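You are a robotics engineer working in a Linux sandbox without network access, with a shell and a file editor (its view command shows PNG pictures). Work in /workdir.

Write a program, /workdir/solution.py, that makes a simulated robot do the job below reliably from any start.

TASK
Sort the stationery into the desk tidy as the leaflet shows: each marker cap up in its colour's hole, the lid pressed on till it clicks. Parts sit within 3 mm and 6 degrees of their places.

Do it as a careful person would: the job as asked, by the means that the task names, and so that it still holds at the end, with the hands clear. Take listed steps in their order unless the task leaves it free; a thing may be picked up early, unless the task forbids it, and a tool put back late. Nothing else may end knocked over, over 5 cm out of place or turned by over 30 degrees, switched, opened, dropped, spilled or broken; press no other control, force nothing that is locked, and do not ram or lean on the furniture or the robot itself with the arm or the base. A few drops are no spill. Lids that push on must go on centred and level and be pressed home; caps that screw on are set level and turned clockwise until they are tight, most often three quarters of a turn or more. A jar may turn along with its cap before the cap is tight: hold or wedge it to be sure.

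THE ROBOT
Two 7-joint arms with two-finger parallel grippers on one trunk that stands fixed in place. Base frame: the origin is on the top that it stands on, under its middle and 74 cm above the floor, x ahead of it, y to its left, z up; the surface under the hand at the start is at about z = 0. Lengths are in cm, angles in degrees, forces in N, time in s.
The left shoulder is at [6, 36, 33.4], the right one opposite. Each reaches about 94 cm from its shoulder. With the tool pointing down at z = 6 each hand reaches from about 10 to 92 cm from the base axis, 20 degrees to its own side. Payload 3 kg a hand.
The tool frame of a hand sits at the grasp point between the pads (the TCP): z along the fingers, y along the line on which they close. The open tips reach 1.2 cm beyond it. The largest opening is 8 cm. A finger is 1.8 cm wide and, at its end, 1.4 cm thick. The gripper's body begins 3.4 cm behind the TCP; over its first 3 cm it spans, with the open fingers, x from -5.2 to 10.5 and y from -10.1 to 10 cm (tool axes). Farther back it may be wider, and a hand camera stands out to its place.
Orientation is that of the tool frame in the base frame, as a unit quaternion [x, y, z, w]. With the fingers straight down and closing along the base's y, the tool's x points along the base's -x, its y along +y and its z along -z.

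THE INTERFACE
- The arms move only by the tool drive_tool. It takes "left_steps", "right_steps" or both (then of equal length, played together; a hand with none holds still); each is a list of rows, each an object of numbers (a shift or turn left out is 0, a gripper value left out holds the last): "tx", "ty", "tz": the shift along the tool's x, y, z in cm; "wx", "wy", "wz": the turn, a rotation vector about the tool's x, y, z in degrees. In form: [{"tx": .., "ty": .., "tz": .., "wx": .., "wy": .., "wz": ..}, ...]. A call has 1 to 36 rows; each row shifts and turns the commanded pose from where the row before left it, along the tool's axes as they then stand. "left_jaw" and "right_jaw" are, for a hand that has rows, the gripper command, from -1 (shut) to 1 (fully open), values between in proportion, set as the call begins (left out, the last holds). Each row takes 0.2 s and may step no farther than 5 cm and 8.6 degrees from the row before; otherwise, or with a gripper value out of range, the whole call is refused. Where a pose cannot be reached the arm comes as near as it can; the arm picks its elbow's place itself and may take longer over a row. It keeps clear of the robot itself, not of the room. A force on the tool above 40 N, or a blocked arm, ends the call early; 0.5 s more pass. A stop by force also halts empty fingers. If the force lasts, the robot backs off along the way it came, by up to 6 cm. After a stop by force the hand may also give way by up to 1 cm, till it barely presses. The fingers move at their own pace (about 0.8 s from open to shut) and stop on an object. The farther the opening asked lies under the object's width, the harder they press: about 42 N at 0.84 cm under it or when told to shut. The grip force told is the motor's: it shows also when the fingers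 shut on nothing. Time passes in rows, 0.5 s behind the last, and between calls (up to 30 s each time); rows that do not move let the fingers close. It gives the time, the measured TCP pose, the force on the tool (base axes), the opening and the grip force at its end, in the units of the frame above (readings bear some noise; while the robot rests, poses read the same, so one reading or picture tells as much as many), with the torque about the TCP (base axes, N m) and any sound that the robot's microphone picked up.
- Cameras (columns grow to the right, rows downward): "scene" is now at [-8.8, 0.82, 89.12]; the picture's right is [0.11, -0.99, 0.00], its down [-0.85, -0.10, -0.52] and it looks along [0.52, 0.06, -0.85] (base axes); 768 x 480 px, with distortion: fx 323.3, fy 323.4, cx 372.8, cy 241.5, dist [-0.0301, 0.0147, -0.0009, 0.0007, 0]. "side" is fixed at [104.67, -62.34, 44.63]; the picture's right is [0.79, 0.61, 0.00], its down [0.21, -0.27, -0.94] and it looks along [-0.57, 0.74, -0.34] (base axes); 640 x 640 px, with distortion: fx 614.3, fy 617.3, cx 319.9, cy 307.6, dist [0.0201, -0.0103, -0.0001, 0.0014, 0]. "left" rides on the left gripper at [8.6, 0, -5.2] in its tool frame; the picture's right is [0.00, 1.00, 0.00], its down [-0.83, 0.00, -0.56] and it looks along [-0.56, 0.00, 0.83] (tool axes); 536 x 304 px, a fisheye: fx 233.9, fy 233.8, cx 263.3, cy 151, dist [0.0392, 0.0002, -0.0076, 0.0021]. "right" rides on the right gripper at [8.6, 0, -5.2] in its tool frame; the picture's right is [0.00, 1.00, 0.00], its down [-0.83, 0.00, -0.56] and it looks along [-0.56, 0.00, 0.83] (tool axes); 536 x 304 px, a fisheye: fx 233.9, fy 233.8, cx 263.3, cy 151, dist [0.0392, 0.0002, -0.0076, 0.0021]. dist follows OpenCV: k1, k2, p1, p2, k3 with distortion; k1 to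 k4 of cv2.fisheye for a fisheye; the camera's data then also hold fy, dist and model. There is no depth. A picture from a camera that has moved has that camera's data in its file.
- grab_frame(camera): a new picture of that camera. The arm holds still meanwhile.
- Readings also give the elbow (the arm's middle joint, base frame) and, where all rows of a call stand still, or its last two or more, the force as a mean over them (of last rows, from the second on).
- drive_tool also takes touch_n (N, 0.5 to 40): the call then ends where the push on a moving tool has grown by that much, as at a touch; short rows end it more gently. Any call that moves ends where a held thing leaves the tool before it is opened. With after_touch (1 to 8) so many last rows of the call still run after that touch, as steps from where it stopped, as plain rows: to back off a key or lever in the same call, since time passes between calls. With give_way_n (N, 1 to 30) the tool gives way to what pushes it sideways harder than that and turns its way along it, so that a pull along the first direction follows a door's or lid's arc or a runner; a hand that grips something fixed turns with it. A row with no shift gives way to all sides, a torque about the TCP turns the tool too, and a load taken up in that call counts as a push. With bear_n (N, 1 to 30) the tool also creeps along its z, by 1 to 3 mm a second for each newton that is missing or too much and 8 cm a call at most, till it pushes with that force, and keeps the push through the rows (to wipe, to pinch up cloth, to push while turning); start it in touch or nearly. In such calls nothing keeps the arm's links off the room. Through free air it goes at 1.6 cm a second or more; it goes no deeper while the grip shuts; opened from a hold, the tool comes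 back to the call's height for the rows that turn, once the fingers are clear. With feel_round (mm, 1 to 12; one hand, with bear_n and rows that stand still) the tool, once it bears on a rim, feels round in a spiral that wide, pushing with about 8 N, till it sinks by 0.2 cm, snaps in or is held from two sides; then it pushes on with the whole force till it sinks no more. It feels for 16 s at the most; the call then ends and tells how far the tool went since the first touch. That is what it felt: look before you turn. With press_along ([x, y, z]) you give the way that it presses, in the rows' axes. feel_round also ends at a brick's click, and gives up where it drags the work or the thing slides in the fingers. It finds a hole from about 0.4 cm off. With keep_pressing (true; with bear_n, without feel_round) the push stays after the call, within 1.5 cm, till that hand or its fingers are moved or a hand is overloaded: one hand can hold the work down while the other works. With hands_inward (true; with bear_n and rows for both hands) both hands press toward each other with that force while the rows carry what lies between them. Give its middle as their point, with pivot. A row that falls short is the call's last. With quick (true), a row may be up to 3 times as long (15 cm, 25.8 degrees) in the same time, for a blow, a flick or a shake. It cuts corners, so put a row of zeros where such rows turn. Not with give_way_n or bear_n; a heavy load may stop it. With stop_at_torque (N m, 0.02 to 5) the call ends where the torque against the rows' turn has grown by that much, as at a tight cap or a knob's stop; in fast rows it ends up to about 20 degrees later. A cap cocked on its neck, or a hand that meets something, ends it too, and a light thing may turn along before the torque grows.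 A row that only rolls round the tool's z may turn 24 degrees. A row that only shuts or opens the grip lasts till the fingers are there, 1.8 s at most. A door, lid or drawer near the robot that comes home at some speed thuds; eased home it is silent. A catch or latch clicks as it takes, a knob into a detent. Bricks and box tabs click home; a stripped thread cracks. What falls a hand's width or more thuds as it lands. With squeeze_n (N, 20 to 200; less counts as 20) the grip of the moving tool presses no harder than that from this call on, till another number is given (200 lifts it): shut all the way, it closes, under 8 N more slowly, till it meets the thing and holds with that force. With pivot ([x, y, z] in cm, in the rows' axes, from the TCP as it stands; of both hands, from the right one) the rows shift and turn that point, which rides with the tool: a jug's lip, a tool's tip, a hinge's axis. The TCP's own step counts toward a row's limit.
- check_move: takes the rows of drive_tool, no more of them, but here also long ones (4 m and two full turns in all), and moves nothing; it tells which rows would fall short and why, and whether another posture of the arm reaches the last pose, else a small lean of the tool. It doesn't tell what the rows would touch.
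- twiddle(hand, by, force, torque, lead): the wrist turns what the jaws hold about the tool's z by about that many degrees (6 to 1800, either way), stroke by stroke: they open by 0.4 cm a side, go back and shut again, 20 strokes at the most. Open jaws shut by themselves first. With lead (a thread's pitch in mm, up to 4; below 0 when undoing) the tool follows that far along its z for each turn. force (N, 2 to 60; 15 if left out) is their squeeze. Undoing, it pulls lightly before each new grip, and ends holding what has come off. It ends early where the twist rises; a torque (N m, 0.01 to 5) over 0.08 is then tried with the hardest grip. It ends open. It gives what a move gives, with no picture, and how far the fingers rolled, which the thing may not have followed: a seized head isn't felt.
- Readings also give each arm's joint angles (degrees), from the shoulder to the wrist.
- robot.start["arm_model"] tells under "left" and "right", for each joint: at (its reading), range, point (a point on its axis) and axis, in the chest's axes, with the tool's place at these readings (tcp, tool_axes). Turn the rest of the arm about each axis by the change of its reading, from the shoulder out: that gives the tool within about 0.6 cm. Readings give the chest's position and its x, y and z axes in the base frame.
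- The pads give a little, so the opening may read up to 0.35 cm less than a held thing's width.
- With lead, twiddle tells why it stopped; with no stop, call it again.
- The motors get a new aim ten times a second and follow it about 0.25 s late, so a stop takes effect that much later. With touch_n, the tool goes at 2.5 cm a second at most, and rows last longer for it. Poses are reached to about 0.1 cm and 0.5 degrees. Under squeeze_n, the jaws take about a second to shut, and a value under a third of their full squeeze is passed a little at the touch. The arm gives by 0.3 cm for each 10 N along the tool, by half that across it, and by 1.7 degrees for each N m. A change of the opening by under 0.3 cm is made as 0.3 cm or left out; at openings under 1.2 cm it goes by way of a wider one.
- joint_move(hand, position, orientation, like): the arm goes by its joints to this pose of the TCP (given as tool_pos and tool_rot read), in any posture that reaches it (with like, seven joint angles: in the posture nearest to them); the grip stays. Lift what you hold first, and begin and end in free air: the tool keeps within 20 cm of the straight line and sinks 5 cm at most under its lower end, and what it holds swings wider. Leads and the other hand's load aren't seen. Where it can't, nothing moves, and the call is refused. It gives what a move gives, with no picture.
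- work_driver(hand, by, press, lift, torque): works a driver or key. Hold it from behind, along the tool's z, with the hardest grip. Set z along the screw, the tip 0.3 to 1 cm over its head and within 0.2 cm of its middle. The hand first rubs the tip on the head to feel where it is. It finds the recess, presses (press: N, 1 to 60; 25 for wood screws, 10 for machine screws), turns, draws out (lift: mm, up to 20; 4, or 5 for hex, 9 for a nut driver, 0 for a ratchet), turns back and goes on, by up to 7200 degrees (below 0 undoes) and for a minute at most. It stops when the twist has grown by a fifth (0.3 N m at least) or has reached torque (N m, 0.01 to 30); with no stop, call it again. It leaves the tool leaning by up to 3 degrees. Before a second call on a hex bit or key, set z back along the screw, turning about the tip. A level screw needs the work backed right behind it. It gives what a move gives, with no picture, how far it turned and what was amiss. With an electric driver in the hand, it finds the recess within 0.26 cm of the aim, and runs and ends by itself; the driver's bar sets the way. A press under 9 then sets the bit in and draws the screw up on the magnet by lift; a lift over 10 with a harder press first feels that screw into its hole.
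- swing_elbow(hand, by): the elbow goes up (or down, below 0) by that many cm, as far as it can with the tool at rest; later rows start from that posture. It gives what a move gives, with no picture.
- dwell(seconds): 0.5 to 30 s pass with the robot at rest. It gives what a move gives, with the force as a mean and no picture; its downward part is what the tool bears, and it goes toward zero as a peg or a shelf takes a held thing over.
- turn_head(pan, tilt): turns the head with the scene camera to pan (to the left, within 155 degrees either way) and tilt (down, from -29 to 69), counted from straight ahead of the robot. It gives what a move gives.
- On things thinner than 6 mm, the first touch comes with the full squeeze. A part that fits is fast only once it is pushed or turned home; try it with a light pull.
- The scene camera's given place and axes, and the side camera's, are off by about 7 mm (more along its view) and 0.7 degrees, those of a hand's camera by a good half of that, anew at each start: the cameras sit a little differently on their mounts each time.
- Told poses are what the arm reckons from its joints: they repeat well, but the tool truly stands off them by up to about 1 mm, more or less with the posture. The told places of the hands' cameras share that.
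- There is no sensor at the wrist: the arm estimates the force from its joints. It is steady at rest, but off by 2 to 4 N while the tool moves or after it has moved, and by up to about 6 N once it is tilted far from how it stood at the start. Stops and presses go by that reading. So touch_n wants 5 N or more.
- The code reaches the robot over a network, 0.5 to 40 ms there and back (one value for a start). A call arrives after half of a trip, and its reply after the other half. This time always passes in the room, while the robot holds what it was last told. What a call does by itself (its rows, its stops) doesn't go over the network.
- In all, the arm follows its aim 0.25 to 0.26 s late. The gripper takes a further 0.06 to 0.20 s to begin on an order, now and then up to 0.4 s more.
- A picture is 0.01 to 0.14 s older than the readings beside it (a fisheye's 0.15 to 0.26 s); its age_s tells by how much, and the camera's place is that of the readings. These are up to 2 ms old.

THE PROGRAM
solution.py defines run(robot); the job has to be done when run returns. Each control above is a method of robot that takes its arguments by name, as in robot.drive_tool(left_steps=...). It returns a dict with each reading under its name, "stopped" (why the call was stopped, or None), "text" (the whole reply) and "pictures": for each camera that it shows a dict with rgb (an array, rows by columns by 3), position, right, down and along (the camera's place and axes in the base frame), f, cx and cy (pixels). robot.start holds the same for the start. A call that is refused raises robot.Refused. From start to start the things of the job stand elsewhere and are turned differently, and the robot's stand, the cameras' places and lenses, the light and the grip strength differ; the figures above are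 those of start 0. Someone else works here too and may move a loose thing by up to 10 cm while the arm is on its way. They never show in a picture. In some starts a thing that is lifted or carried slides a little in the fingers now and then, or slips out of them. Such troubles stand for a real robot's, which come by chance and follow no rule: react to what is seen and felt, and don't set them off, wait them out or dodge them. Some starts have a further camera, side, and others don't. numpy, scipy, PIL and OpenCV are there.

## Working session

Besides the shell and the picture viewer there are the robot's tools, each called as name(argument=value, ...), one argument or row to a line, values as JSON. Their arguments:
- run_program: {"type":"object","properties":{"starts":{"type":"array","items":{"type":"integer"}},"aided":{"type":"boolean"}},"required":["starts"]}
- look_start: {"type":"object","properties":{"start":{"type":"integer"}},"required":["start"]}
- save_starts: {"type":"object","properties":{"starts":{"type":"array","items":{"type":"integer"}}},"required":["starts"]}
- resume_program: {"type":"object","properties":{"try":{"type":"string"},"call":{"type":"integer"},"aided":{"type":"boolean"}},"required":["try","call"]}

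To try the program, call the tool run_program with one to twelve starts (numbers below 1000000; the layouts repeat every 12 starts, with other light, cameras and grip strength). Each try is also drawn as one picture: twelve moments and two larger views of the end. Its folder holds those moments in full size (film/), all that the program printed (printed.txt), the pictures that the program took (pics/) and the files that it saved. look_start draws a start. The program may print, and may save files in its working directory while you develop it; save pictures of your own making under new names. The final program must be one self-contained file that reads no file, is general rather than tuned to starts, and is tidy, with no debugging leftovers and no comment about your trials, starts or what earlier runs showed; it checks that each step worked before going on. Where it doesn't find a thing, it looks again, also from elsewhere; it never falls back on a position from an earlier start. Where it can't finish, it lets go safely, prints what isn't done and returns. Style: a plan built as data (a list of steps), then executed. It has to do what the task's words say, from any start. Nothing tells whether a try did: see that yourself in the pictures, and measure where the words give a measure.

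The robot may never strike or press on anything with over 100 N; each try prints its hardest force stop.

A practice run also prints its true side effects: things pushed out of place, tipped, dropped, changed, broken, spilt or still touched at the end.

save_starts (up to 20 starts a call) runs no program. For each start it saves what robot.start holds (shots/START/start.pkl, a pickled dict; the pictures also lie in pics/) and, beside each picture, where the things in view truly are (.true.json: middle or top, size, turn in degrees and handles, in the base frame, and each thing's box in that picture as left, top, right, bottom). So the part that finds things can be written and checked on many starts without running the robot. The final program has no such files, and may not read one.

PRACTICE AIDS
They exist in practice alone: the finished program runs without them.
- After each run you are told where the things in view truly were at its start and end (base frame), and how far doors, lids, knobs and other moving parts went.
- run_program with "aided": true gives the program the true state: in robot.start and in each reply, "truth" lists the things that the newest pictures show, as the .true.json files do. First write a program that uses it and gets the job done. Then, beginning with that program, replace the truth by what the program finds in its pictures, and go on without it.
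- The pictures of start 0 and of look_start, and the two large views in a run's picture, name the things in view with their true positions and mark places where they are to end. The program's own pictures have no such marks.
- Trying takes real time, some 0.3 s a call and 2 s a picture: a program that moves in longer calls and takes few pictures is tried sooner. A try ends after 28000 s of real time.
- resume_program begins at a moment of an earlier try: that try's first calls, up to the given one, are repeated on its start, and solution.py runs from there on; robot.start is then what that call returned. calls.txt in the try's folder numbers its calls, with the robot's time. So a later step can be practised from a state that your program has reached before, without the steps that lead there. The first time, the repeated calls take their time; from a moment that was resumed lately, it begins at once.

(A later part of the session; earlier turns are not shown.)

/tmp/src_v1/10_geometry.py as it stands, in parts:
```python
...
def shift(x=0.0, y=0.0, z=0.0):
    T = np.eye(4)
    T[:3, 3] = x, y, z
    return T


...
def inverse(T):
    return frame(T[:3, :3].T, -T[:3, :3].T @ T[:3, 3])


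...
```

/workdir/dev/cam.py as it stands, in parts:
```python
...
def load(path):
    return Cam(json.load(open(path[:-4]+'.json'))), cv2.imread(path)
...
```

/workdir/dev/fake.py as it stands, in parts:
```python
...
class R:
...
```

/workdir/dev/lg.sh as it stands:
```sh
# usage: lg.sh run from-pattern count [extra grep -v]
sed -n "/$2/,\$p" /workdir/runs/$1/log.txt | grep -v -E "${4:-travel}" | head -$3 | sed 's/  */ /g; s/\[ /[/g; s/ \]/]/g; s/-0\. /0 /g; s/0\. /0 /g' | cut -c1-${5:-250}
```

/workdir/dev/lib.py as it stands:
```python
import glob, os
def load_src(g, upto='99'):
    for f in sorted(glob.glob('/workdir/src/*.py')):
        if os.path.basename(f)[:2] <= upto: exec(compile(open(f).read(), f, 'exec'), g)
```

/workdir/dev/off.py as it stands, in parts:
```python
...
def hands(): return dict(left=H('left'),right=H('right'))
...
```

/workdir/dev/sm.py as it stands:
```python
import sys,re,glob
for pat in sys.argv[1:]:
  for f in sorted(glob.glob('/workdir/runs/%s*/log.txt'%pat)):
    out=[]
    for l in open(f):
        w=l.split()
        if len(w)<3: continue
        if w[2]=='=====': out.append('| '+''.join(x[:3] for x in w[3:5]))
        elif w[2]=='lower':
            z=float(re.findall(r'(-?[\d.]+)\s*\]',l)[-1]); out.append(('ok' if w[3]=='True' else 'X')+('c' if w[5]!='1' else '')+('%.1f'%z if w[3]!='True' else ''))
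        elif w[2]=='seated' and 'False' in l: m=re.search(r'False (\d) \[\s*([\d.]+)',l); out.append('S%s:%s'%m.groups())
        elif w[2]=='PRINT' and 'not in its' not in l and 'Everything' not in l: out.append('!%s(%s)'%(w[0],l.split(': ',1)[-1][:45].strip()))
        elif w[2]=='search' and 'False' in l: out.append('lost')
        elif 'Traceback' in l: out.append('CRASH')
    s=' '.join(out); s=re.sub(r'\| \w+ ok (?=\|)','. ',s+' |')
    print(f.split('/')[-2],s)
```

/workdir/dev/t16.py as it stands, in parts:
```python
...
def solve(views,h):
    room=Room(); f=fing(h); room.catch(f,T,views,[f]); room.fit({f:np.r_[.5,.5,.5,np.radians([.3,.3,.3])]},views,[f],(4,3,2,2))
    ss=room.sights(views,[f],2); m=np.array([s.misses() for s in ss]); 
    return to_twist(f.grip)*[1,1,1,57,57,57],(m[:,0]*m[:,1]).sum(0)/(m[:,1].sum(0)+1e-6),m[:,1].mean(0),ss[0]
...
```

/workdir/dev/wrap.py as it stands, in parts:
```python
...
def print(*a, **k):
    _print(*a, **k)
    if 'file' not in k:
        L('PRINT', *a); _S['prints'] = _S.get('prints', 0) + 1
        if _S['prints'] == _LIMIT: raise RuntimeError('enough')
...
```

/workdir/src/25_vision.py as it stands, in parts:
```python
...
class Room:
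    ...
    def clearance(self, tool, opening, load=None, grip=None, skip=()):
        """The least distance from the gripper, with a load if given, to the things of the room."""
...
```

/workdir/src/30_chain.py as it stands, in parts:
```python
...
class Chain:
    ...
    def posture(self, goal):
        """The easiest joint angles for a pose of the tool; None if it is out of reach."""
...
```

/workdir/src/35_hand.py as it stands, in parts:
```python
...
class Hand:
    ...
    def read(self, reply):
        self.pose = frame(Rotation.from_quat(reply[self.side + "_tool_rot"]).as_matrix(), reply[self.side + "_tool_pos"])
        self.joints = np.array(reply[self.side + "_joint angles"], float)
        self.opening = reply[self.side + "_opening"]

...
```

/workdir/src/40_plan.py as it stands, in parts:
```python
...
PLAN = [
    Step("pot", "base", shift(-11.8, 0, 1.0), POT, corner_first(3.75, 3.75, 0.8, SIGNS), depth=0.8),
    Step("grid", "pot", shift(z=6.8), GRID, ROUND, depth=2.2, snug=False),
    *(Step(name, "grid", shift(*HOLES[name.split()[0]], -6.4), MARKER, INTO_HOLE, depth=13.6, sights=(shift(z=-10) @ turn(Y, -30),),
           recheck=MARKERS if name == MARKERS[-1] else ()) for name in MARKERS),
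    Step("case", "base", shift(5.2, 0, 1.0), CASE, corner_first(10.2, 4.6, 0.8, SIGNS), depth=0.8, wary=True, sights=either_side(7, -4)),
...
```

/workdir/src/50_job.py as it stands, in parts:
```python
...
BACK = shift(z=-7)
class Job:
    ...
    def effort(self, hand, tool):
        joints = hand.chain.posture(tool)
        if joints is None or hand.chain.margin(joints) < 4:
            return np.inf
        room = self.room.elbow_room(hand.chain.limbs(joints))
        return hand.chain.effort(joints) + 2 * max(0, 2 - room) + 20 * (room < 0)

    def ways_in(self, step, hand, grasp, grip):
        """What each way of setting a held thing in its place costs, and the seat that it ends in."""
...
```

run_program(
  starts=[144,145,146,148,154,155],
  aided=true,
)

```text
start 144: the program ran to its end; ended at 1353 s after 786 calls; force stops 0; side effects: none; picture: runs/018_start144/film.png
truly, at the start (base frame, cm): bamboo base middle [41.5, 11.8, 1.8], turned 90.0 degrees; mesh pot middle [32.1, -22.6, 5.4], turned 175.0 degrees; marker grid middle [49.5, -13.7, 3.1], turned 170.0 degrees; red flipchart marker middle [57.8, -6.9, 1.7], turned 96.0 degrees; black flipchart marker middle [57.7, -0.7, 1.7], turned -94.0 degrees; green flipchart marker middle [57.6, 5.1, 1.7], turned 83.0 degrees; blue flipchart marker middle [57.6, 10.8, 1.7], turned 94.0 degrees; frosted case middle [41.0, 36.8, 3.2], turned -178.0 degrees; divider middle [43.0, -26.7, 3.4], turned 90.0 degrees; memo block middle [58.5, 18.8, 1.8], turned 81.0 degrees; divider middle [43.0, -22.7, 3.4], turned 90.0 degrees; memo block middle [59.5, 28.3, 1.8], turned 104.0 degrees; big pink clip middle [60.0, -16.2, 1.4], turned 160.0 degrees; big green clip middle [59.5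, 39.8, 1.4], turned 25.0 degrees; frosted lid middle [41.0, 50.0, 2.3], turned 180.0 degrees; stationery board middle [47.5, 12.8, 0.5], turned 90.0 degrees
truly, at the end (base frame, cm): bamboo base middle [41.4, 11.3, 1.8], turned 89.0 degrees; mesh pot middle [41.2, -0.4, 6.4], turned -1.0 degrees; marker grid middle [41.2, -0.4, 10.9], turned 89.0 degrees; red flipchart marker middle [42.9, -2.2, 9.1], turned 45.0 degrees; black flipchart marker middle [39.4, -2.0, 9.1], turned -1.0 degrees; green flipchart marker middle [42.9, 1.3, 9.1], turned 113.0 degrees; blue flipchart marker middle [39.5, 1.3, 9.1], turned 179.0 degrees; frosted case middle [41.6, 16.5, 4.2], turned 89.0 degrees; divider middle [41.5, 12.8, 4.3], turned -91.0 degrees; memo block middle [41.6, 16.4, 3.2], turned 89.0 degrees; divider middle [41.6, 20.2, 4.3], turned -91.0 degrees; memo block middle [41.5, 16.4, 4.9], turned 89.0 degrees; big pink clip middle [41.5, 9.5, 2.8], turned 90.0 degrees; big green clip middle [41.8, 23.3, 2.8], turned 89.0 degrees; frosted lid middle [41.6, 16.5, 7.1], turned 89.0 degrees; slotted block middle [43.0, -24.7, 1.7], turned 90.0 degrees
Everything is in its place.

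start 145: the program ran to its end; ended at 1440 s after 861 calls; force stops 0; side effects: none; picture: runs/018_start145/film.png
truly, at the start (base frame, cm): bamboo base middle [46.5, 11.8, 1.8], turned 90.0 degrees; mesh pot middle [41.5, -11.7, 5.4], turned 86.0 degrees; marker grid middle [54.5, -13.7, 3.1], turned 170.0 degrees; red flipchart marker middle [62.8, -6.9, 1.7], turned 96.0 degrees; black flipchart marker middle [62.7, -0.7, 1.7], turned -94.0 degrees; green flipchart marker middle [62.6, 5.1, 1.7], turned 83.0 degrees; blue flipchart marker middle [62.6, 10.8, 1.7], turned 94.0 degrees; frosted case middle [46.0, 36.8, 3.2], turned -178.0 degrees; divider middle [48.0, -26.7, 3.4], turned 90.0 degrees; memo block middle [63.5, 18.8, 1.8], turned 81.0 degrees; divider middle [48.0, -22.7, 3.4], turned 90.0 degrees; memo block middle [63.6, 29.3, 1.8], turned 145.0 degrees; big pink clip middle [65.0, -16.2, 1.4], turned 160.0 degrees; big green clip middle [64.5, 39.8, 1.4], turned 25.0 degrees; frosted lid middle [46.0, 50.0, 2.3], turned 180.0 degrees; stationery board middle [52.5, 12.8, 0.5], turned 90.0 degrees
truly, at the end (base frame, cm): bamboo base middle [46.5, 11.6, 1.8], turned 90.0 degrees; mesh pot middle [46.6, -0.2, 6.4], turned 90.0 degrees; marker grid middle [46.6, -0.2, 10.9], turned 89.0 degrees; red flipchart marker middle [48.3, -2.0, 9.1], turned 45.0 degrees; black flipchart marker middle [44.6, -2.1, 9.1], turned -1.0 degrees; green flipchart marker middle [48.4, 1.6, 9.1], turned 114.0 degrees; blue flipchart marker middle [44.9, 1.5, 9.1], turned -180.0 degrees; frosted case middle [46.6, 16.8, 4.2], turned 90.0 degrees; divider middle [46.6, 20.5, 4.3], turned -90.0 degrees; memo block middle [46.6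, 16.8, 3.2], turned 90.0 degrees; divider middle [46.6, 13.1, 4.3], turned -90.0 degrees; memo block middle [46.5, 16.8, 4.9], turned -90.0 degrees; big pink clip middle [46.6, 9.7, 2.8], turned 91.0 degrees; big green clip middle [46.5, 23.6, 2.8], turned 91.0 degrees; frosted lid middle [46.6, 16.8, 7.1], turned 90.0 degrees; slotted block middle [48.0, -25.0, 1.7], turned 89.0 degrees
second divider: not in its place
Everything is in its place.

start 146: the program ran to its end; ended at 1523 s after 928 calls; force stops 0; side effects: none; picture: runs/018_start146/film.png
truly, at the start (base frame, cm): bamboo base middle [46.5, 16.8, 1.8], turned 90.0 degrees; mesh pot middle [42.5, -8.2, 5.4], turned 98.0 degrees; marker grid middle [54.5, -8.7, 3.1], turned 170.0 degrees; red flipchart marker middle [62.8, -1.9, 1.7], turned 96.0 degrees; black flipchart marker middle [62.7, 4.3, 1.7], turned -94.0 degrees; green flipchart marker middle [62.6, 10.1, 1.7], turned 83.0 degrees; blue flipchart marker middle [62.6, 15.8, 1.7], turned 94.0 degrees; frosted case middle [46.0, 41.8, 3.2], turned -178.0 degrees; divider middle [48.0, -21.7, 3.4], turned 90.0 degrees; memo block middle [60.8, 21.7, 1.8], turned 96.0 degrees; divider middle [48.0, -17.7, 3.4], turned 90.0 degrees; memo block middle [67.3, 34.1, 1.8], turned -134.0 degrees; big pink clip middle [65.0, -11.2, 1.4], turned 160.0 degrees; big green clip middle [64.5, 44.8, 1.4], turned 25.0 degrees; frosted lid middle [46.0, 55.0, 2.3], turned 180.0 degrees; slotted block middle [48.0, -19.7, 1.7], turned 90.0 degrees
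truly, at the end (base frame, cm): bamboo base middle [46.3, 16.7, 1.8], turned 91.0 degrees; mesh pot middle [46.5, 4.8, 6.4], turned 91.0 degrees; marker grid middle [46.6, 4.8, 10.9], turned 91.0 degrees; red flipchart marker middle [48.4, 3.1, 9.1], turned 45.0 degrees; black flipchart marker middle [44.8, 3.1, 9.1], turned 0.0 degrees; green flipchart marker middle [48.3, 6.6, 9.1], turned 113.0 degrees; blue flipchart marker middle [44.8, 6.7, 9.1], turned -180.0 degrees; frosted case middle [46.3, 21.8, 4.2], turned 91.0 degrees; divider middle [46.3, 18.1, 4.3], turned -89.0 degrees; memo block middle [46.4, 21.8, 3.2], turned -90.0 degrees; divider middle [46.3, 25.6, 4.3], turned -89.0 degrees; memo block middle [46.4, 21.8, 4.9], turned 91.0 degrees; big pink clip middle [46.5, 14.9, 2.8], turned 90.0 degrees; big green clip middle [46.4, 28.7, 2.8], turned 92.0 degrees; frosted lid middle [46.3, 21.8, 7.1], turned -89.0 degrees; slotted block middle [48.0, -19.9, 1.7], turned 89.0 degrees
second memo block: stopped in row 10 (left hand): the held thing left the tool; the commanded pose is now the measured one
pink clip: stopped in row 7 (left hand): the held thing left the tool; the commanded pose is now the measured one
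lid: the fingers didn't get hold of the lid
Everything is in its place.

start 148: the program ran to its end; ended at 1400 s after 839 calls; force stops 0; side effects: none; picture: runs/018_start148/film.png
truly, at the start (base frame, cm): bamboo base middle [46.5, 11.8, 1.8], turned 90.0 degrees; mesh pot middle [40.3, -14.1, 5.4], turned -163.0 degrees; marker grid middle [54.5, -13.7, 3.1], turned 170.0 degrees; red flipchart marker middle [62.8, -6.9, 1.7], turned 96.0 degrees; black flipchart marker middle [62.7, -0.6, 1.7], turned -94.0 degrees; green flipchart marker middle [62.6, 5.1, 1.7], turned 83.0 degrees; blue flipchart marker middle [62.6, 10.9, 1.7], turned 94.0 degrees; frosted case middle [46.0, 36.8, 3.2], turned -178.0 degrees; divider middle [48.0, -26.7, 3.4], turned 90.0 degrees; memo block middle [67.2, 19.2, 1.8], turned -91.0 degrees; divider middle [48.0, -22.7, 3.4], turned 90.0 degrees; memo block middle [64.5, 28.3, 1.8], turned 104.0 degrees; big pink clip middle [65.0, -16.2, 1.4], turned 160.0 degrees; big green clip middle [64.5, 39.9, 1.4], turned 25.0 degrees; frosted lid middle [46.0, 50.0, 2.3], turned -180.0 degrees; slotted block middle [48.0, -24.7, 1.7], turned 90.0 degrees
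truly, at the end (base frame, cm): bamboo base middle [46.5, 12.0, 1.8], turned 90.0 degrees; mesh pot middle [46.6, 0.2, 6.4], turned -179.0 degrees; marker grid middle [46.6, 0.2, 10.9], turned 90.0 degrees; red flipchart marker middle [48.4, -1.6, 9.1], turned 45.0 degrees; black flipchart marker middle [44.8, -1.5, 9.1], turned 0.0 degrees; green flipchart marker middle [48.3, 2.0, 9.1], turned 113.0 degrees; blue flipchart marker middle [44.8, 1.9, 9.1], turned 180.0 degrees; frosted case middle [46.4, 17.2, 4.2], turned -90.0 degrees; divider middle [46.5, 13.5, 4.3], turned -90.0 degrees; memo block middle [46.4, 17.2, 3.2], turned -90.0 degrees; divider middle [46.4, 21.0, 4.3], turned -90.0 degrees; memo block middle [46.4, 17.2, 4.9], turned 91.0 degrees; big pink clip middle [46.4, 10.2, 2.8], turned 91.0 degrees; big green clip middle [46.4, 24.2, 2.8], turned 91.0 degrees; frosted lid middle [46.4, 17.2, 7.1], turned 90.0 degrees; slotted block middle [48.0, -24.8, 1.7], turned 90.0 degrees
case: the fingers didn't get hold of the case
Everything is in its place.

start 154: the program ran to its end; ended at 310 s after 188 calls; force stops 0; side effects: none; picture: runs/018_start154/film.png
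truly, at the start (base frame, cm): bamboo base middle [46.5, 11.8, 1.8], turned 90.0 degrees; mesh pot middle [33.4, -16.0, 5.3], turned 157.0 degrees; marker grid middle [54.5, -13.7, 3.1], turned 170.0 degrees; red flipchart marker middle [62.8, -6.9, 1.7], turned 96.0 degrees; black flipchart marker middle [62.7, -0.6, 1.7], turned -94.0 degrees; green flipchart marker middle [62.6, 5.1, 1.7], turned 83.0 degrees; blue flipchart marker middle [62.6, 10.9, 1.7], turned 94.0 degrees; frosted case middle [46.0, 36.8, 3.2], turned -178.0 degrees; divider middle [48.0, -26.7, 3.4], turned 90.0 degrees; memo block middle [63.5, 18.8, 1.8], turned 81.0 degrees; divider middle [48.0, -22.7, 3.4], turned 90.0 degrees; memo block middle [66.5, 28.1, 1.8], turned 76.0 degrees; big pink clip middle [65.0, -16.2, 1.4], turned 160.0 degrees; big green clip middle [64.5, 39.9, 1.4], turned 25.0 degrees; frosted lid middle [46.0, 50.0, 2.3], turned -180.0 degrees; slotted block middle [48.0, -24.7, 1.7], turned 90.0 degrees
truly, at the end (base frame, cm): bamboo base middle [46.5, 11.8, 1.8], turned 90.0 degrees; mesh pot middle [33.4, -16.0, 5.3], turned 157.0 degrees; marker grid middle [54.5, -13.7, 3.1], turned 170.0 degrees; red flipchart marker middle [62.8, -6.9, 1.7], turned 96.0 degrees; black flipchart marker middle [62.7, -0.6, 1.7], turned -94.0 degrees; green flipchart marker middle [62.6, 5.1, 1.7], turned 83.0 degrees; blue flipchart marker middle [62.6, 10.9, 1.7], turned 94.0 degrees; frosted case middle [46.0, 36.8, 3.2], turned -178.0 degrees; divider middle [48.0, -26.7, 3.4], turned 90.0 degrees; memo block middle [63.5, 18.8, 1.8], turned 81.0 degrees; divider middle [48.0, -22.7, 3.4], turned 90.0 degrees; memo block middle [66.5, 28.1, 1.8], turned 76.0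 degrees; big pink clip middle [65.0, -16.2, 1.4], turned 160.0 degrees; big green clip middle [64.5, 39.9, 1.4], turned 25.0 degrees; frosted lid middle [46.0, 50.0, 2.3], turned -180.0 degrees; slotted block middle [48.0, -24.7, 1.7], turned 90.0 degrees
pot: there is no way to a pose
pot: there is no way to a pose
pot: there is no way to a pose
pot: there is no way to a pose
pot: there is no way to a pose
pot: there is no way to a pose
pot: there is no way to a pose
pot: there is no way to a pose
Not done: pot, grid, green marker, blue marker, red marker, black marker, case, first divider, second divider, first memo block, second memo block, pink clip, green clip, lid
red:

Traceback (most recent call last):
  File "solution.py", line 1621, in run
    try: _S['job'] = Job(_Robot(robot)); _S['job'].run()
                                         ~~~~~~~~~~~~~^^
  File "solution.py", line 1534, in run
    while left and self.do(left[0]) and self.recheck(left[0].recheck):
                   ~~~~~~~^^^^^^^^^
  File "solution.py", line 1576, in g
    r = f(s, *a, **k)
  File "solution.py", line 1508, in do
    print(f"{step.thing}: {trouble}")
    ~~~~~^^^^^^^^^^^^^^^^^^^^^^^^^^^^
  File "solution.py", line 1618, in print
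    if _S['prints'] == _LIMIT: raise RuntimeError('enough')
                               ^^^^^^^^^^^^^^^^^^^^^^^^^^^^
RuntimeError: enough

start 155: the program ran to its end; ended at 1410 s after 816 calls; force stops 0; side effects: none; picture: runs/018_start155/film.png
truly, at the start (base frame, cm): bamboo base middle [41.5, 11.8, 1.8], turned 90.0 degrees; mesh pot middle [35.1, -12.1, 5.4], turned -59.0 degrees; marker grid middle [49.5, -13.7, 3.1], turned 170.0 degrees; red flipchart marker middle [57.8, -6.9, 1.7], turned 96.0 degrees; black flipchart marker middle [57.7, -0.6, 1.7], turned -94.0 degrees; green flipchart marker middle [57.6, 5.1, 1.7], turned 83.0 degrees; blue flipchart marker middle [57.6, 10.9, 1.7], turned 94.0 degrees; frosted case middle [41.0, 36.8, 3.2], turned -178.0 degrees; divider middle [43.0, -26.7, 3.4], turned 90.0 degrees; memo block middle [58.5, 18.8, 1.8], turned 81.0 degrees; divider middle [43.0, -22.7, 3.4], turned 90.0 degrees; memo block middle [63.4, 29.2, 1.8], turned -107.0 degrees; big pink clip middle [60.0, -16.2, 1.4], turned 160.0 degrees; big green clip middle [59.5, 39.9, 1.4], turned 25.0 degrees; frosted lid middle [41.0, 50.0, 2.3], turned -180.0 degrees; slotted block middle [43.0, -24.7, 1.7], turned 90.0 degrees
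truly, at the end (base frame, cm): bamboo base middle [41.8, 11.9, 1.8], turned 90.0 degrees; mesh pot middle [41.7, 0.1, 6.4], turned -90.0 degrees; marker grid middle [41.6, 0.2, 10.9], turned 89.0 degrees; red flipchart marker middle [43.4, -1.6, 9.1], turned 44.0 degrees; black flipchart marker middle [39.8, -1.6, 9.1], turned -1.0 degrees; green flipchart marker middle [43.4, 1.9, 9.1], turned 112.0 degrees; blue flipchart marker middle [39.9, 1.9, 9.1], turned 179.0 degrees; frosted case middle [41.9, 17.0, 4.2], turned 90.0 degrees; divider middle [41.8, 13.3, 4.3], turned -90.0 degrees; memo block middle [41.9, 17.0, 3.2], turned 90.0 degrees; divider middle [41.9, 20.8, 4.3], turned -90.0 degrees; memo block middle [41.8, 17.0, 4.9], turned -90.0 degrees; big pink clip middle [42.0, 10.1, 2.8], turned 90.0 degrees; big green clip middle [41.9, 24.0, 2.8], turned 90.0 degrees; frosted lid middle [41.9, 17.0, 7.1], turned 90.0 degrees; slotted block middle [43.0, -24.8, 1.7], turned 89.0 degrees
pink clip: not in its place
Everything is in its place.
```

```bash
cd /workdir; python3 dev/sm.py 018; bash dev/lg.sh 018_start154 "found pot" 40 "xxxx" 220
```

```text
018_start144 | pot okc . . . . . | cas okc . . . . . . . |
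018_start145 | pot okc . . . . . | cas okc . | secdiv ok S3:0.5 X4.1 okc . . . . . |
018_start146 | pot Xc1.3 okc . . . . . | cas okc | firdiv X4.5 Xc3.6 okc . . | secmem !643(stopped in row 10 (left hand): the held thing) ok | pincli !722(stopped in row 7 (left hand): the held thing) ok . | lid !849(the fingers didn't get hold of the lid) ok |
018_start148 | pot okc . . . . . | cas !403(the fingers didn't get hold of the case) okc . . . . . . . |
018_start154 | pot !67(there is no way to a pose) !84(there is no way to a pose) !103(there is no way to a pose) !120(there is no way to a pose) !137(there is no way to a pose) !154(there is no way to a pose) !171(there is no way to a pose) !188(there is no way to a pose) !188(pot, grid, green marker, blue marker, red mar) CRASH CRASH |
018_start155 | pot okc . . . . . | cas okc . . . . | pincli ok S3:0.29 . . |
 63 91.7 found pot [34.13 -16.08 0.9] y67.0 l10.3 0.93 TRUE d[-0.07 -0.08 0.03] dy-0.0 tilt11
 63 91.7 found grid [54.47 -13.79 0.92] y170.0 l0.0 0.82 TRUE d[-0.03 -0.1 -0.] dy0.0 tilt0
 63 91.7 found first memo block [63.51 18.77 0.89] y81.0 l0.0 0.94 TRUE d[0.01 -0.03 -0.06] dy-0.0 tilt0
 63 91.7 found second memo block [66.52 28.08 0.89] y75.7 l0.0 0.94 TRUE d[0.02 -0.02 -0.06] dy-0.3 tilt0
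 63 91.7 found black marker [55.98 -0.27 1.75] y-94.0 l90.0 0.89 TRUE d[0.01 -0.14 0.05] dy-0.0 tilt90
 63 91.7 found blue marker [69.3 11.24 1.76] y94.0 l90.0 0.87 TRUE d[-0.03 -0.12 0.06] dy-0.0 tilt90
 63 91.7 found red marker [69.5 -6.31 1.75] y95.8 l90.0 0.9 TRUE d[-0.02 -0.1 0.05] dy-0.2 tilt90
 63 91.7 found green marker [69.3 4.24 1.76] y82.9 l90.0 0.9 TRUE d[0 -0.03 0.05] dy-0.1 tilt90
 63 91.7 found pink clip [64.88 -16.24 0.89] y158.9 l0.0 0.77 TRUE d[-0.12 -0.04 -0.01] dy-1.1 tilt5
 63 91.7 found green clip [64.38 39.72 0.9] y26.1 l0.0 0.83 TRUE d[-0.12 -0.18 -0.] dy1.1 tilt5
 63 91.7 found first divider [47.96 -26.82 1.41] y90.3 l0.0 0.88 TRUE d[-0.04 -0.12 -0.04] dy0.3 tilt0
 63 91.7 found second divider [47.98 -22.76 1.39] y90.2 l0.0 0.88 TRUE d[-0.02 -0.06 -0.06] dy0.2 tilt0
 63 91.7 found leaflet [32.53 16.6 0.33] y0.1 l30.1 0.89 
 63 91.7 found holder [47.97 -24.79 0.9] y90.3 l0.0 0.0 TRUE d[-0.03 -0.09 0.] dy0.3 tilt0
 63 91.7 choose pot left 0 [35. 29. 30 125. -46. 32. -192.]
 66 132.3 travel right [57. -45. 32.] via 32 [-25 -4 15 125 1 59 -11] dev 18 elbow 34.6
 67 133.6 PRINT pot: there is no way to a pose
 72 139.2 travel left [57. 51. 32.] via 36 [-9 -2 -7 122 0 60 -16] dev 2 elbow 12.4
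 75 145.8 travel right [34.31 -16. 17.39] via 32 [-9 -10 40 152 21 58 15] dev 31 elbow 9.7
 79 150.8 travel right [33.42 -15.1 17.39] via 17 [1 -12 43 154 -6 53 -34] dev 29 elbow 9.6
 80 150.8 choose pot left 0 [35. 29. 30 125. -46. 32. -192.]
 83 157.2 travel right [57. -45. 32.] via 32 [-25 -4 15 126 1 59 -10] dev 18 elbow 34.6
 84 157.9 PRINT pot: there is no way to a pose
 89 163.5 travel left [57. 51. 32.] via 36 [-9 -2 -7 123 0 59 -16] dev 2 elbow 12.4
 92 170.1 travel right [34.31 -16. 17.39] via 32 [-9 -10 40 151 20 58 15] dev 31 elbow 9.7
 97 176.5 joint_move right [29.92 -9.28 13.09 153.42 -13.72 54.14 -27.57]
 98 178.4 travel right [33.42 -15.1 17.39] via 17 [18 -10 26 154 -11 54 -30] dev 12 elbow 9.6
 99 178.4 search pot True [34.47 -15.96 0.71] y67.4 l11.8 [(1.43, 0.81), (1.22, 0.66), (1.22, 0.66), (0.99, 0.51), (0.79, 0.36), (0.77, 0.37)] TRUE d[0.14 0 -0.18] dy0.4 tilt11
 99 178.4 choose pot left 0 [39. 29. 26. 125. -47. 32. -191.]
 102 186.2 travel right [57. -45. 32.] via 32 [-8 -4 -2 126 0 58 -10] dev 0 elbow 34.7
 103 186.9 PRINT pot: there is no way to a pose
 108 192.3 travel left [57. 51. 32.] via 36 [-9 -2 -7 123 -1 59 -16] dev 2 elbow 12.5
 111 198.9 travel right [34.52 -15.92 17.39] via 32 [11 -8 20 151 17 57 18] dev 11 elbow 9.7
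 115 203.9 travel right [33.64 -15.02 17.39] via 17 [18 -10 25 153 -12 54 -29] dev 11 elbow 9.7
 116 203.9 choose pot left 0 [39. 29. 26. 125. -47. 32. -191.]
 119 210.6 travel right [57. -45. 32.] via 32 [-9 -4 -1 125 0 59 -10] dev 1 elbow 34.7
 120 211.2 PRINT pot: there is no way to a pose
 125 217.0 travel left [57. 51. 32.] via 36 [-9 -2 -8 122 0 60 -16] dev 2 elbow 12.4
 128 223.5 travel right [34.52 -15.92 17.39] via 32 [10 -8 21 151 17 56 18] dev 12 elbow 9.8
 132 228.5 travel right [33.64 -15.02 17.39] via 17 [18 -10 25 153 -11 54 -29] dev 12 elbow 9.8
```

View /workdir/runs/018_start154/film.png

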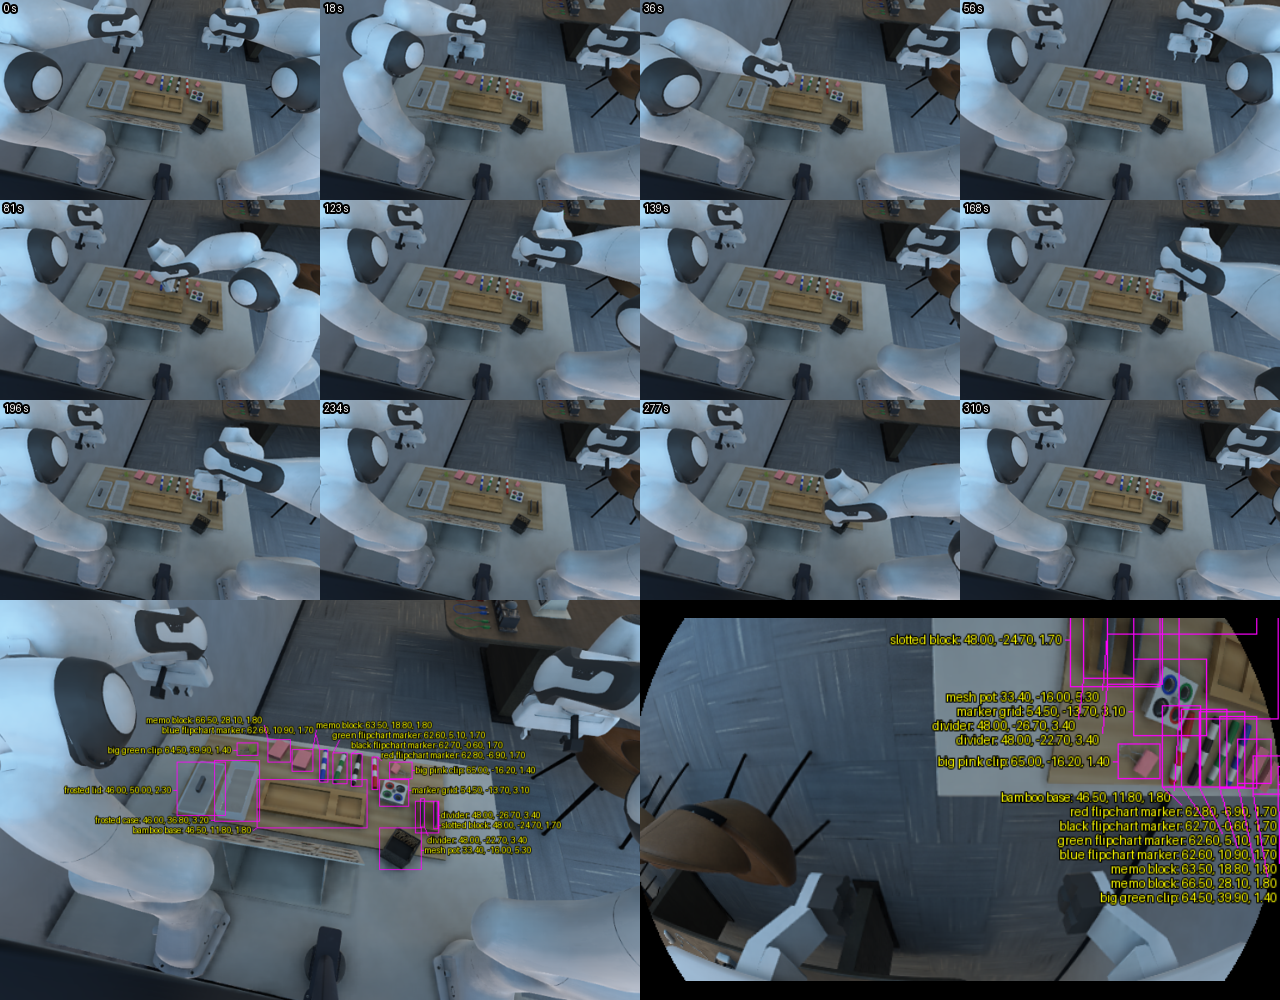

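```bash
cd /workdir && cat dev/off.py dev/t9.py dev/fake.py | head -80
```

```text
import sys,glob,json,pickle,time,os
sys.path.insert(0,'/workdir/dev')
from lib import load_src
load_src(globals(),'29')
np.set_printoptions(precision=2,suppress=True,linewidth=200)
MOUNT0=frame(Rotation.from_matrix(np.array([[0,1,0],[-.8268,0,-.5625],[-.5625,0,.8268]]).T).as_matrix(),[8.63,0,-5.22])
class H:
    def __init__(s,side): s.side=side; s.mount=np.eye(4); s.opening=8; s.fingers=Thing('fingers',FINGERS,s,np.eye(4))
    def nudge(s,t): s.mount=s.mount@from_twist(t)
def mkview(f,hands,opening=8):
    d=json.load(open(f[:-4]+'.json')); d['rgb']=cv2.imread(f)[...,::-1].copy(); h=hands[f.split('_')[-1][:-4]]
    h.pose=frame(Rotation.from_matrix(np.transpose([d['right'],d['down'],d['along']])).as_matrix(),d['position'])@inverse(MOUNT0); h.opening=opening
    v=View(d,h); v.f=f; v.rgb=d['rgb']; return v
def hands(): return dict(left=H('left'),right=H('right'))
def truth_poses(T):
    out={}; n={'memo':0,'div':0}
    for t in T:
        nm=t['name']; c=np.array(t['centre'],float); P=shift(*c)@turn(Z,t['yaw'])
        if 'flipchart' in nm: out[nm.split()[0]+' marker']=shift(c[0],c[1],.9)@turn(Z,t['yaw'])@SHAPES['red marker'].rests[0]; continue
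        k={'bamboo base':'base','mesh pot':'pot','marker grid':'grid','frosted case':'case','frosted lid':'lid','slotted block':'holder','big pink clip':'pink clip','big green clip':'green clip'}.get(nm)
        if nm=='memo block': k=('first','second')[n['memo']]+' memo block'; n['memo']+=1
        if nm=='divider': k=('first','second')[n['div']]+' divider'; n['div']+=1
        if k is None: continue
        P[2,3]=1.4 if 'divider' in k else .9; out[k]=P
    return out
def draw(room,views,out,scale=1.5,cols=3,things=None):
    ims=[]
    for v in views:
        im=cv2.resize(v.rgb[...,::-1],None,fx=scale,fy=scale,interpolation=cv2.INTER_CUBIC)
        im=np.clip(im*(150/np.percentile(im,85)),0,255).astype(np.uint8)
        for s in room.sights([v],things or room.known(),3):
            m,t=s.misses()
            for p,mm,tt in zip(s.pixel,m,t):
                c=(0,255,0) if tt>.3 and abs(mm)<1 else (0,255,255) if tt>.3 else (0,0,255)
                q=np.rint((p+.5)*scale-.5).astype(int); im[q[1]:q[1]+2,q[0]:q[0]+2]=c
        cv2.putText(im,os.path.basename(v.f),(4,14),0,.5,(0,255,255),1); ims.append(im)
    while len(ims)%cols: ims.append(np.zeros_like(ims[0]))
    cv2.imwrite(out,np.vstack([np.hstack(ims[i:i+cols]) for i in range(0,len(ims),cols)]))
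def survey_views(run,hs):
    return [mkview(f,hs) for f in sorted(glob.glob(run+'/pics/*.png')) if ('left' in f or 'right' in f) and '/000_' not in f]
exec(open('/workdir/dev/fake.py').read())
j=Job(R()); print(j.hands[0].chain.low,j.hands[0].chain.high)
for a in sys.argv[1:]:
    for n,P in pickle.load(open('/workdir/dev/room%s.pkl'%a,'rb')).items(): j.room[n].pose=P; j.room[n].parent=None
    print('==',a)
    for st in PLAN:
        t=j.room[st.thing]
        try: hand,g=j.choose(st)
        except Trouble as e: print(st.thing,e); continue
        cost,k=min(j.ways_in(st,hand,g,inverse(g.pose))); tool=j.seats(st)[k]@g.pose
        print('%-18s %-5s g%-2d pick %s %.1f room %.1f put %s %.1f h%.1f'%(st.thing,hand.side,st.grasps.index(g),hand.chain.posture(t.pose@g.pose).round().astype(int),j.effort(hand,t.pose@g.pose),j.room.clearance(t.pose@g.pose,g.wide,skip=[t]),hand.chain.posture(tool).round().astype(int),cost,j.headroom(st,tool,g)[0]))
        if 'marker' in st.thing and len(sys.argv)==2:
            for h in j.hands:
                print('     ',h.side,'pick %.1f'%j.effort(h,t.pose@g.pose),[(round(heading(j.seats(st)[k]@g.pose@turn(Y,-90))),round(float(c),1)) for c,k in j.ways_in(st,h,g,inverse(g.pose))])
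        t.pose=j.seats(st)[k]; t.parent=j.room[st.parent]
import sys,pickle,glob,time
sys.path.insert(0,'/workdir/dev')
from lib import load_src
load_src(globals())
np.set_printoptions(precision=2,suppress=True,linewidth=200)
class R:
    start=pickle.load(open('/workdir/shots/0/start.pkl','rb'))
```

```bash
cd /workdir && cat > dev/t22.py <<'E'
exec(open('/workdir/dev/fake.py').read())
def job_at(run,call):
    states=pickle.load(open('/workdir/runs/%s/states.pkl'%run,'rb')); st=min(states,key=lambda s:abs(s['call']-call))
    j=Job(R())
    for n,(pose,side,grip,first,parent) in st['things'].items():
        t=j.room[n]; t.pose=pose; t.parent=parent and j.room[parent]
    return j
if __name__=='__main__':
    j=job_at('018_start154',76); st=PLAN[0]; t=j.room['pot']; print(t.pose)
    for k,g in enumerate(st.grasps):
        tool=t.pose@g.pose
        room=min(j.room.clearance(tool@shift(z=-b),g.wide,skip=[t]) for b in (0,2,4.5,7))
        print(k,'room %.1f'%room,[(h.side,round(j.effort(h,tool),1),None if h.chain.posture(tool) is None else h.chain.posture(tool).round().astype(int).tolist(),round(min([w[0] for w in j.ways_in(st,h,g,inverse(g.pose))],default=99),1)) for h in j.hands])
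    h=j.hands[0]; goal=t.pose@st.grasps[0].pose@BACK; f=h.chain.posture(goal); print(f)
    for z in np.arange(goal[2,3],48,2.5): print(z,h.chain.solve(shift(z=z-goal[2,3])@goal,f))
E
python3 dev/t22.py
```

```text
[[  0.39  -0.9   -0.18  34.13]
 [  0.92   0.4    0.   -16.08]
 [  0.07  -0.16   0.98   0.9 ]
 [  0.     0.     0.     1.  ]]
0 room 3.2 [('left', np.float64(4.0), [35, 29, 30, 125, -46, 32, -192], np.float64(1.0)), ('right', np.float64(7.4), [22, 1, 9, 168, -67, 6, 31], np.float64(1.2))]
1 room 3.2 [('left', np.float64(6.8), [53, 26, 12, 126, -33, 27, -21], np.float64(1.2)), ('right', np.float64(7.6), [22, 1, 10, 168, -67, 6, -149], np.float64(1.0))]
2 room 5.0 [('left', np.float64(5.4), [26, 37, 37, 113, -50, 41, -197], np.float64(1.2)), ('right', np.float64(5.3), [16, 1, 7, 166, -49, 6, 5], np.float64(1.0))]
3 room 5.0 [('left', np.float64(5.4), [50, 31, 11, 116, -28, 32, -30], np.float64(1.0)), ('right', np.float64(6.1), [16, 1, 7, 166, -49, 6, -175], np.float64(1.2))]
4 room 5.0 [('left', np.float64(4.4), [47, 25, 13, 126, -32, 27, -117], np.float64(1.2)), ('right', np.float64(4.3), [23, 3, 10, 163, -50, 8, -76], np.float64(1.0))]
5 room 2.4 [('left', np.float64(6.0), [50, 25, 10, 127, -30, 27, 62], np.float64(1.0)), ('right', np.float64(5.5), [30, 3, 3, 163, -48, 8, 103], np.float64(1.2))]
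6 room 5.0 [('left', np.float64(7.0), [53, 31, 13, 116, -31, 33, -113], np.float64(1.0)), ('right', np.float64(8.2), [14, -1, 6, 170, -72, 4, -66], np.float64(1.2))]
7 room 5.0 [('left', np.float64(8.4), [56, 31, 10, 116, -28, 32, 65], np.float64(1.2)), ('right', inf, [11, -1, 9, 170, -70, 4, 113], np.float64(1.0))]
8 room 4.7 [('left', np.float64(4.4), [30, 33, 34, 119, -48, 36, -194], np.float64(1.1)), ('right', np.float64(6.4), [19, 1, 8, 167, -59, 6, 18], np.float64(1.1))]
9 room 5.0 [('left', np.float64(5.8), [50, 28, 13, 121, -31, 30, -115], np.float64(1.1)), ('right', np.float64(6.3), [18, 1, 8, 167, -59, 6, -72], np.float64(1.1))]
10 room 4.7 [('left', np.float64(6.0), [51, 28, 12, 121, -30, 30, -25], np.float64(1.1)), ('right', np.float64(6.9), [18, 1, 9, 167, -59, 6, -162], np.float64(1.1))]
11 room 5.0 [('left', np.float64(7.2), [53, 28, 10, 121, -29, 29, 64], np.float64(1.1)), ('right', np.float64(7.4), [22, 1, 5, 167, -58, 6, 108], np.float64(1.1))]
[  25.38   21.08   42.32  127.39  -39.1    38.88 -196.79]
15.061929541608645 [  25.38   21.08   42.32  127.39  -39.1    38.88 -196.79]
17.561929541608645 [  20.49   18.74   47.89  127.35  -36.49   41.45 -198.93]
20.061929541608645 [  16.14   16.13   52.82  127.08  -33.18   43.8  -201.52]
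22.561929541608645 [  11.81   13.35   57.59  126.55  -29.49   46.11 -204.37]
25.061929541608645 None
27.561929541608645 None
30.061929541608645 None
32.56192954160865 None
35.06192954160865 None
37.56192954160865 None
40.06192954160865 None
42.56192954160865 None
45.06192954160865 None
47.56192954160865 None
```

```bash
cd /workdir && bash dev/lg.sh 018_start148 "== case" 22 "travel" 200; echo; bash dev/lg.sh 018_start146 "== pot" 16 "travel" 220;  echo; bash dev/lg.sh 018_start146 "== first div" 22 "travel" 220; echo; bash dev/lg.sh 018_start146 "== lid" 14 "travel" 200
```

```text
 372 634.2 ===== case
 387 660.4 choose case left 0 [-4. 16. -2. 154. 4. 10 -9.]
 392 669.8 search case True [45.99 36.81 0.92] y2.1 l0.0 [(1.66, 0.93), (1.61, 0.93), (1.21, 0.68), (1.12, 0.61)] TRUE d[-0.01 0.02 0.02] dy0.1 tilt0
 392 669.8 approach [45.99 36.81 0.92] y2.1 l0.0 [0 0 0 0 0 0.] TRUE d[-0.01 0.02 0.02] dy0.1 tilt0
 399 678.9 stop touch [] [45.83, 41.3, 6.43] [0.8, -0.3, 0.3] 2.5 
 401 681.5 jaws 2.4 2.5 [45.83 41.31 6.54]
 403 684.4 PRINT case: the fingers didn't get hold of the case
 417 702.0 search case True [48.96 36.09 0.94] y2.0 l1.1 [(1.35, 0.61), (1.63, 0.95), (1.61, 0.95), (1.3, 0.7), (1.1, 0.55), (1.16, 0.62)] TRUE d[-0.05 0.04 0.04] dy0.0 tilt0
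 429 723.2 choose case left 1 [-7. 18. 1. 149. -2. 13. -183.]
 434 729.7 search case True [48.95 36.04 0.91] y1.8 l0.0 [(1.69, 0.94), (1.64, 0.94), (1.15, 0.64), (1.2, 0.7)] TRUE d[-0.05 0.04 0.01] dy-0.2 tilt0
 434 729.7 approach [48.95 36.04 0.91] y1.8 l0.0 [0 0 0 0 0 0.] TRUE d[-0.05 0.04 0.01] dy-0.2 tilt0
 438 738.2 jaws 0 0.31 [48.71 40.51 4.39]
 444 746.8 line_up grip [0.02 0.04 -0.01 -0.64 -0.12 0.11] [1. 0.81 24.] TRUE d[0.06 -0.12 0.05] dy-0.6 tilt0 | parent [0.95 0.94 96.] TRUE d[0 -0.11 -0.04] dy0.1 tilt0 drift [-0.01 0.04 -0.03 -0.03 -
 447 750.3 line_up grip [0 0.06 -0.01 -0.57 -0.09 0.12] [1. 0.97 24.] TRUE d[0.03 -0.05 0.03] dy-0.1 tilt0 | parent [0.59 0.6 11.] TRUE d[0 -0.11 -0.04] dy0.1 tilt0 drift [-0.01 0.04 -0.03 -0.03 -0.04
 451 757.8 stop touch [] [41.84, 17.17, 5.39] [1.8, -0.9, -0.9] 0.31 
 451 757.8 lower True entry 5 height 0.00 [-0.03 0.08 0.07]
 452 759.8 jaws 1.4 1.4 [41.85 17.16 5.4]
 466 780.0 seated case True 3 [0.14 0.12] [0.07 0.02 0 0.01 0.01 -0.06] [0.77 0.92 245.] TRUE d[0.09 -0.27 -0.03] dy0.4 tilt0
 466 780.0 ===== first divider
 481 805.8 choose first divider right 1 [11. 17. 1. 149. -1. 13. 13.]
 486 817.4 search first divider True [47.89 -26.75 1.41] y90.0 l0.0 [(1.58, 0.9), (1.42, 0.9), (0.77, 0.32), (0.76, 0.32)] TRUE d[-0.11 -0.05 -0.04] dy-0.0 tilt0
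 486 817.4 approach [47.89 -26.75 1.41] y90.0 l0.0 [0 0 0 0 0 0.] TRUE d[-0.11 -0.05 -0.04] dy-0.0 tilt0

 0 0.0 ===== pot
 63 89.8 mount left [0.1 -0.25 0.4 0.22 -0.04 -0.12]
 63 89.8 mount right [0.22 0 -0.18 -0.67 -0.34 -0.19]
 63 89.8 found base [46.51 16.78 0.84] y90.0 l0.1 0.96 TRUE d[0.01 -0.02 -0.06] dy-0.0 tilt0
 63 89.8 found case [45.99 41.84 0.93] y2.0 l0.0 0.88 TRUE d[-0.01 0.04 0.03] dy-0.0 tilt0
 63 89.8 found lid [45.98 55.07 0.9] y0.0 l0.0 0.99 TRUE d[-0.02 0.08 0.] dy0.0 tilt0
 63 89.8 found pot [42.49 -8.26 0.89] y7.9 l0.1 0.89 TRUE d[-0.02 -0.05 -0.01] dy-0.1 tilt0
 63 89.8 found grid [54.51 -8.77 0.92] y170.0 l0.0 0.85 TRUE d[0.01 -0.07 -0.] dy0.0 tilt0
 63 89.8 found first memo block [60.82 21.7 0.9] y96.2 l0.0 0.93 TRUE d[0.02 0 -0.05] dy0.2 tilt0
 63 89.8 found second memo block [67.32 34.12 0.9] y45.7 l0.0 0.9 TRUE d[0.01 0.02 -0.05] dy-0.3 tilt0
 63 89.8 found black marker [56. 4.75 1.75] y-94.0 l90.0 0.92 TRUE d[0.04 -0.02 0.06] dy-0.0 tilt90
 63 89.8 found blue marker [69.33 16.28 1.77] y94.1 l90.0 0.89 TRUE d[0 0 0.06] dy0.1 tilt90
 63 89.8 found red marker [69.53 -1.28 1.76] y95.9 l90.0 0.9 TRUE d[0.02 -0.08 0.06] dy-0.1 tilt90
 63 89.8 found green marker [69.32 9.26 1.76] y82.9 l90.0 0.87 TRUE d[0.02 -0.01 0.05] dy-0.1 tilt90
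 63 89.8 found pink clip [64.89 -11.23 0.89] y159.0 l0.0 0.85 TRUE d[-0.11 -0.03 -0.01] dy-1.0 tilt5
 63 89.8 found green clip [64.67 44.9 0.9] y22.3 l0.0 0.78 TRUE d[0.17 0.1 -0.] dy-2.7 tilt5

 428 721.5 ===== first divider
 443 747.7 choose first divider right 1 [16. 19. 3. 147. -3. 15. 21.]
 448 758.7 search first divider True [48.13 -21.67 1.41] y90.1 l0.0 [(1.49, 0.81), (1.35, 0.8), (0.81, 0.35), (0.68, 0.24)] TRUE d[0.13 0.03 -0.04] dy0.1 tilt0
 448 758.7 approach [48.13 -21.67 1.41] y90.1 l0.0 [0 0 0 0 0 0.] TRUE d[0.13 0.03 -0.04] dy0.1 tilt0
 456 771.8 jaws 0 0.18 [48.22 -21.65 4.87]
 462 786.5 line_up grip [0.24 -0.02 -0.04 0.35 -0.04 0.11] [0.86 0.92 25.] TRUE d[0.11 0.02 0.52] dy0.2 tilt1 | parent [0.84 0.98 90.] TRUE d[-0.02 0.1 -0.03] dy-0.1 tilt0 drift [-0.12 0.14 0.01 0.07 0.12 -0.12]
 468 792.8 line_up grip [0.25 -0.02 0.01 0.23 0.02 0.22] [0.84 0.87 25.] TRUE d[0.16 0.01 0.42] dy-0.1 tilt1 | parent [0.91 0.98 82.] TRUE d[-0.02 0.1 -0.03] dy-0.1 tilt0 drift [-0.11 0.19 0.03 0.09 0.14 -0.08]
 470 796.1 stop touch [] [46.29, 18.33, 10.32] [-0.5, -0.8, -0.3] 0.18 
 470 796.1 lower False entry 1 height 2.40 [-0.02 0.03 4.52]
 475 800.4 line_up grip [0.34 -0.04 -0.09 0.33 -0.42 0.23] [0.92 0.92 27.] TRUE d[0.19 0.11 0.58] dy-0.1 tilt2 | parent [0.85 0.98 89.] TRUE d[-0.02 0.1 -0.03] dy-0.1 tilt0 drift [-0.08 0.19 0.02 0.06 0.09 -0.05]
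 481 807.0 line_up grip [0.68 0 -0.13 0.05 2.46 0.46] [1. 0.88 25.] TRUE d[0.72 0.02 0.6] dy-0.5 tilt1 | parent [0.92 0.98 82.] TRUE d[-0.02 0.1 -0.03] dy-0.1 tilt0 drift [-0.12 0.21 0.04 0.07 0.16 -0.06]
 487 816.5 stop touch [] [46.15, 18.32, 9.32] [1.0, -0.2, 0.4] 0.18 
 487 816.5 lower False entry 5 height 2.70 [0.21 -0.02 3.62]
 492 821.0 line_up grip [0.37 -0.04 -0.19 0.51 -11.45 0.22] [1. 0.82 27.] TRUE d[0.37 0.12 0.61] dy0.2 tilt18 | parent [0.77 0.98 90.] TRUE d[0.08 0 -0.03] dy-0.1 tilt0 drift [-0.1 0.19 0.02 0.1 0.08 -0.08]
 497 826.4 line_up grip [0.42 -0.03 -0.28 0.8 -11.77 0.3] [1. 0.85 30.] TRUE d[0.22 0.08 0.72] dy-0.1 tilt4 | parent [0.86 0.98 81.] TRUE d[0.08 0 -0.03] dy-0.1 tilt0 drift [-0.11 0.22 0.03 0.13 0.11 -0.01]
 502 835.3 stop touch [] [46.16, 18.17, 8.34] [1.7, -0.1, -0.2] 0.18 
 502 835.3 lower True entry 5 height 2.80 [0.03 -0.02 2.93]
 503 837.2 jaws 1.3 1.27 [46.16 18.16 8.34]
 520 867.0 seated first divider True 3 [0.17 0.32] [0.04 -0.07 0 0 0 -0.16] [0.59 0.73 150.] TRUE d[0.03 -0.05 -0.09] dy-0.3 tilt0
 520 867.0 ===== second divider
 535 894.6 choose second divider left 0 [42. 46. 11. 94. -13. 41. -121.]
 543 916.8 search second divider True [48.14 -17.79 1.39] y89.3 l0.0 [(1.25, 0.69), (1.19, 0.68), (0.67, 0.25), (0.56, 0.16)] TRUE d[0.14 -0.09 -0.06] dy-0.7 tilt0

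 834 1368.9 ===== lid
 834 1368.9 choose lid left 0 [-19. 21. -5. 146. 9. 13. -32.]
 839 1378.8 search lid True [46.07 55.01 0.9] y-0.0 l0.1 [(1.53, 0.96), (1.48, 0.95), (1.34, 0.9), (0.94, 0.55)] TRUE d[0.07 0.02 0.] dy-0.0 tilt0
 839 1378.8 approach [46.07 55.01 0.9] y-0.0 l0.1 [0 0 0 0 0 0.] TRUE d[0.07 0.02 0.] dy-0.0 tilt0
 846 1390.8 jaws 0 0.0 [46.02 55.01 3.45]
 847 1393.0 jaws 3.2 3.19 [46.01 55.01 3.45]
 849 1395.8 PRINT lid: the fingers didn't get hold of the lid
 863 1413.0 search lid True [44.5 48.41 0.9] y-0.4 l0.2 [(0.95, 0.22), (1.63, 0.95), (1.63, 0.96), (1.53, 0.96), (0.98, 0.49), (1.0, 0.51)] TRUE d[-0.01 -0.09 -0.] dy-0.4 tilt0
 863 1413.0 choose lid left 1 [-29. 19. 8. 153. -16. 9. -187.]
 868 1419.2 search lid True [44.42 48.37 0.9] y-0.5 l0.0 [(1.5, 0.95), (1.45, 0.95), (1.27, 0.79), (0.85, 0.46)] TRUE d[-0.08 -0.13 0.] dy-0.5 tilt0
 868 1419.2 approach [44.42 48.37 0.9] y-0.5 l0.0 [0 0 0 0 0 0.] TRUE d[-0.08 -0.13 0.] dy-0.5 tilt0
 876 1432.1 jaws 0 1.35 [44.4 48.45 3.46]
 882 1441.2 line_up grip [-0.04 0 -0.08 0.17 -0.09 -0.21] [0.81 0.94 41.] TRUE d[0.05 -0.09 0.08] dy0.2 tilt1 | parent [0.79 0.86 39.] TRUE d[0.06 -0.08 -0.01] dy-0.1 tilt0 drift [-0.01 0.01 0.02 -0.0
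 888 1448.5 line_up grip [0.02 0 -0.09 -0.04 -0.16 -0.23] [0.9 0.94 41.] TRUE d[0 -0.09 0.02] dy-0.1 tilt0 | parent [0 0 0.] TRUE d[0.06 -0.08 -0.01] dy-0.1 tilt0 drift [-0.01 0.01 0.02 -0.04 0.02 -0.
```

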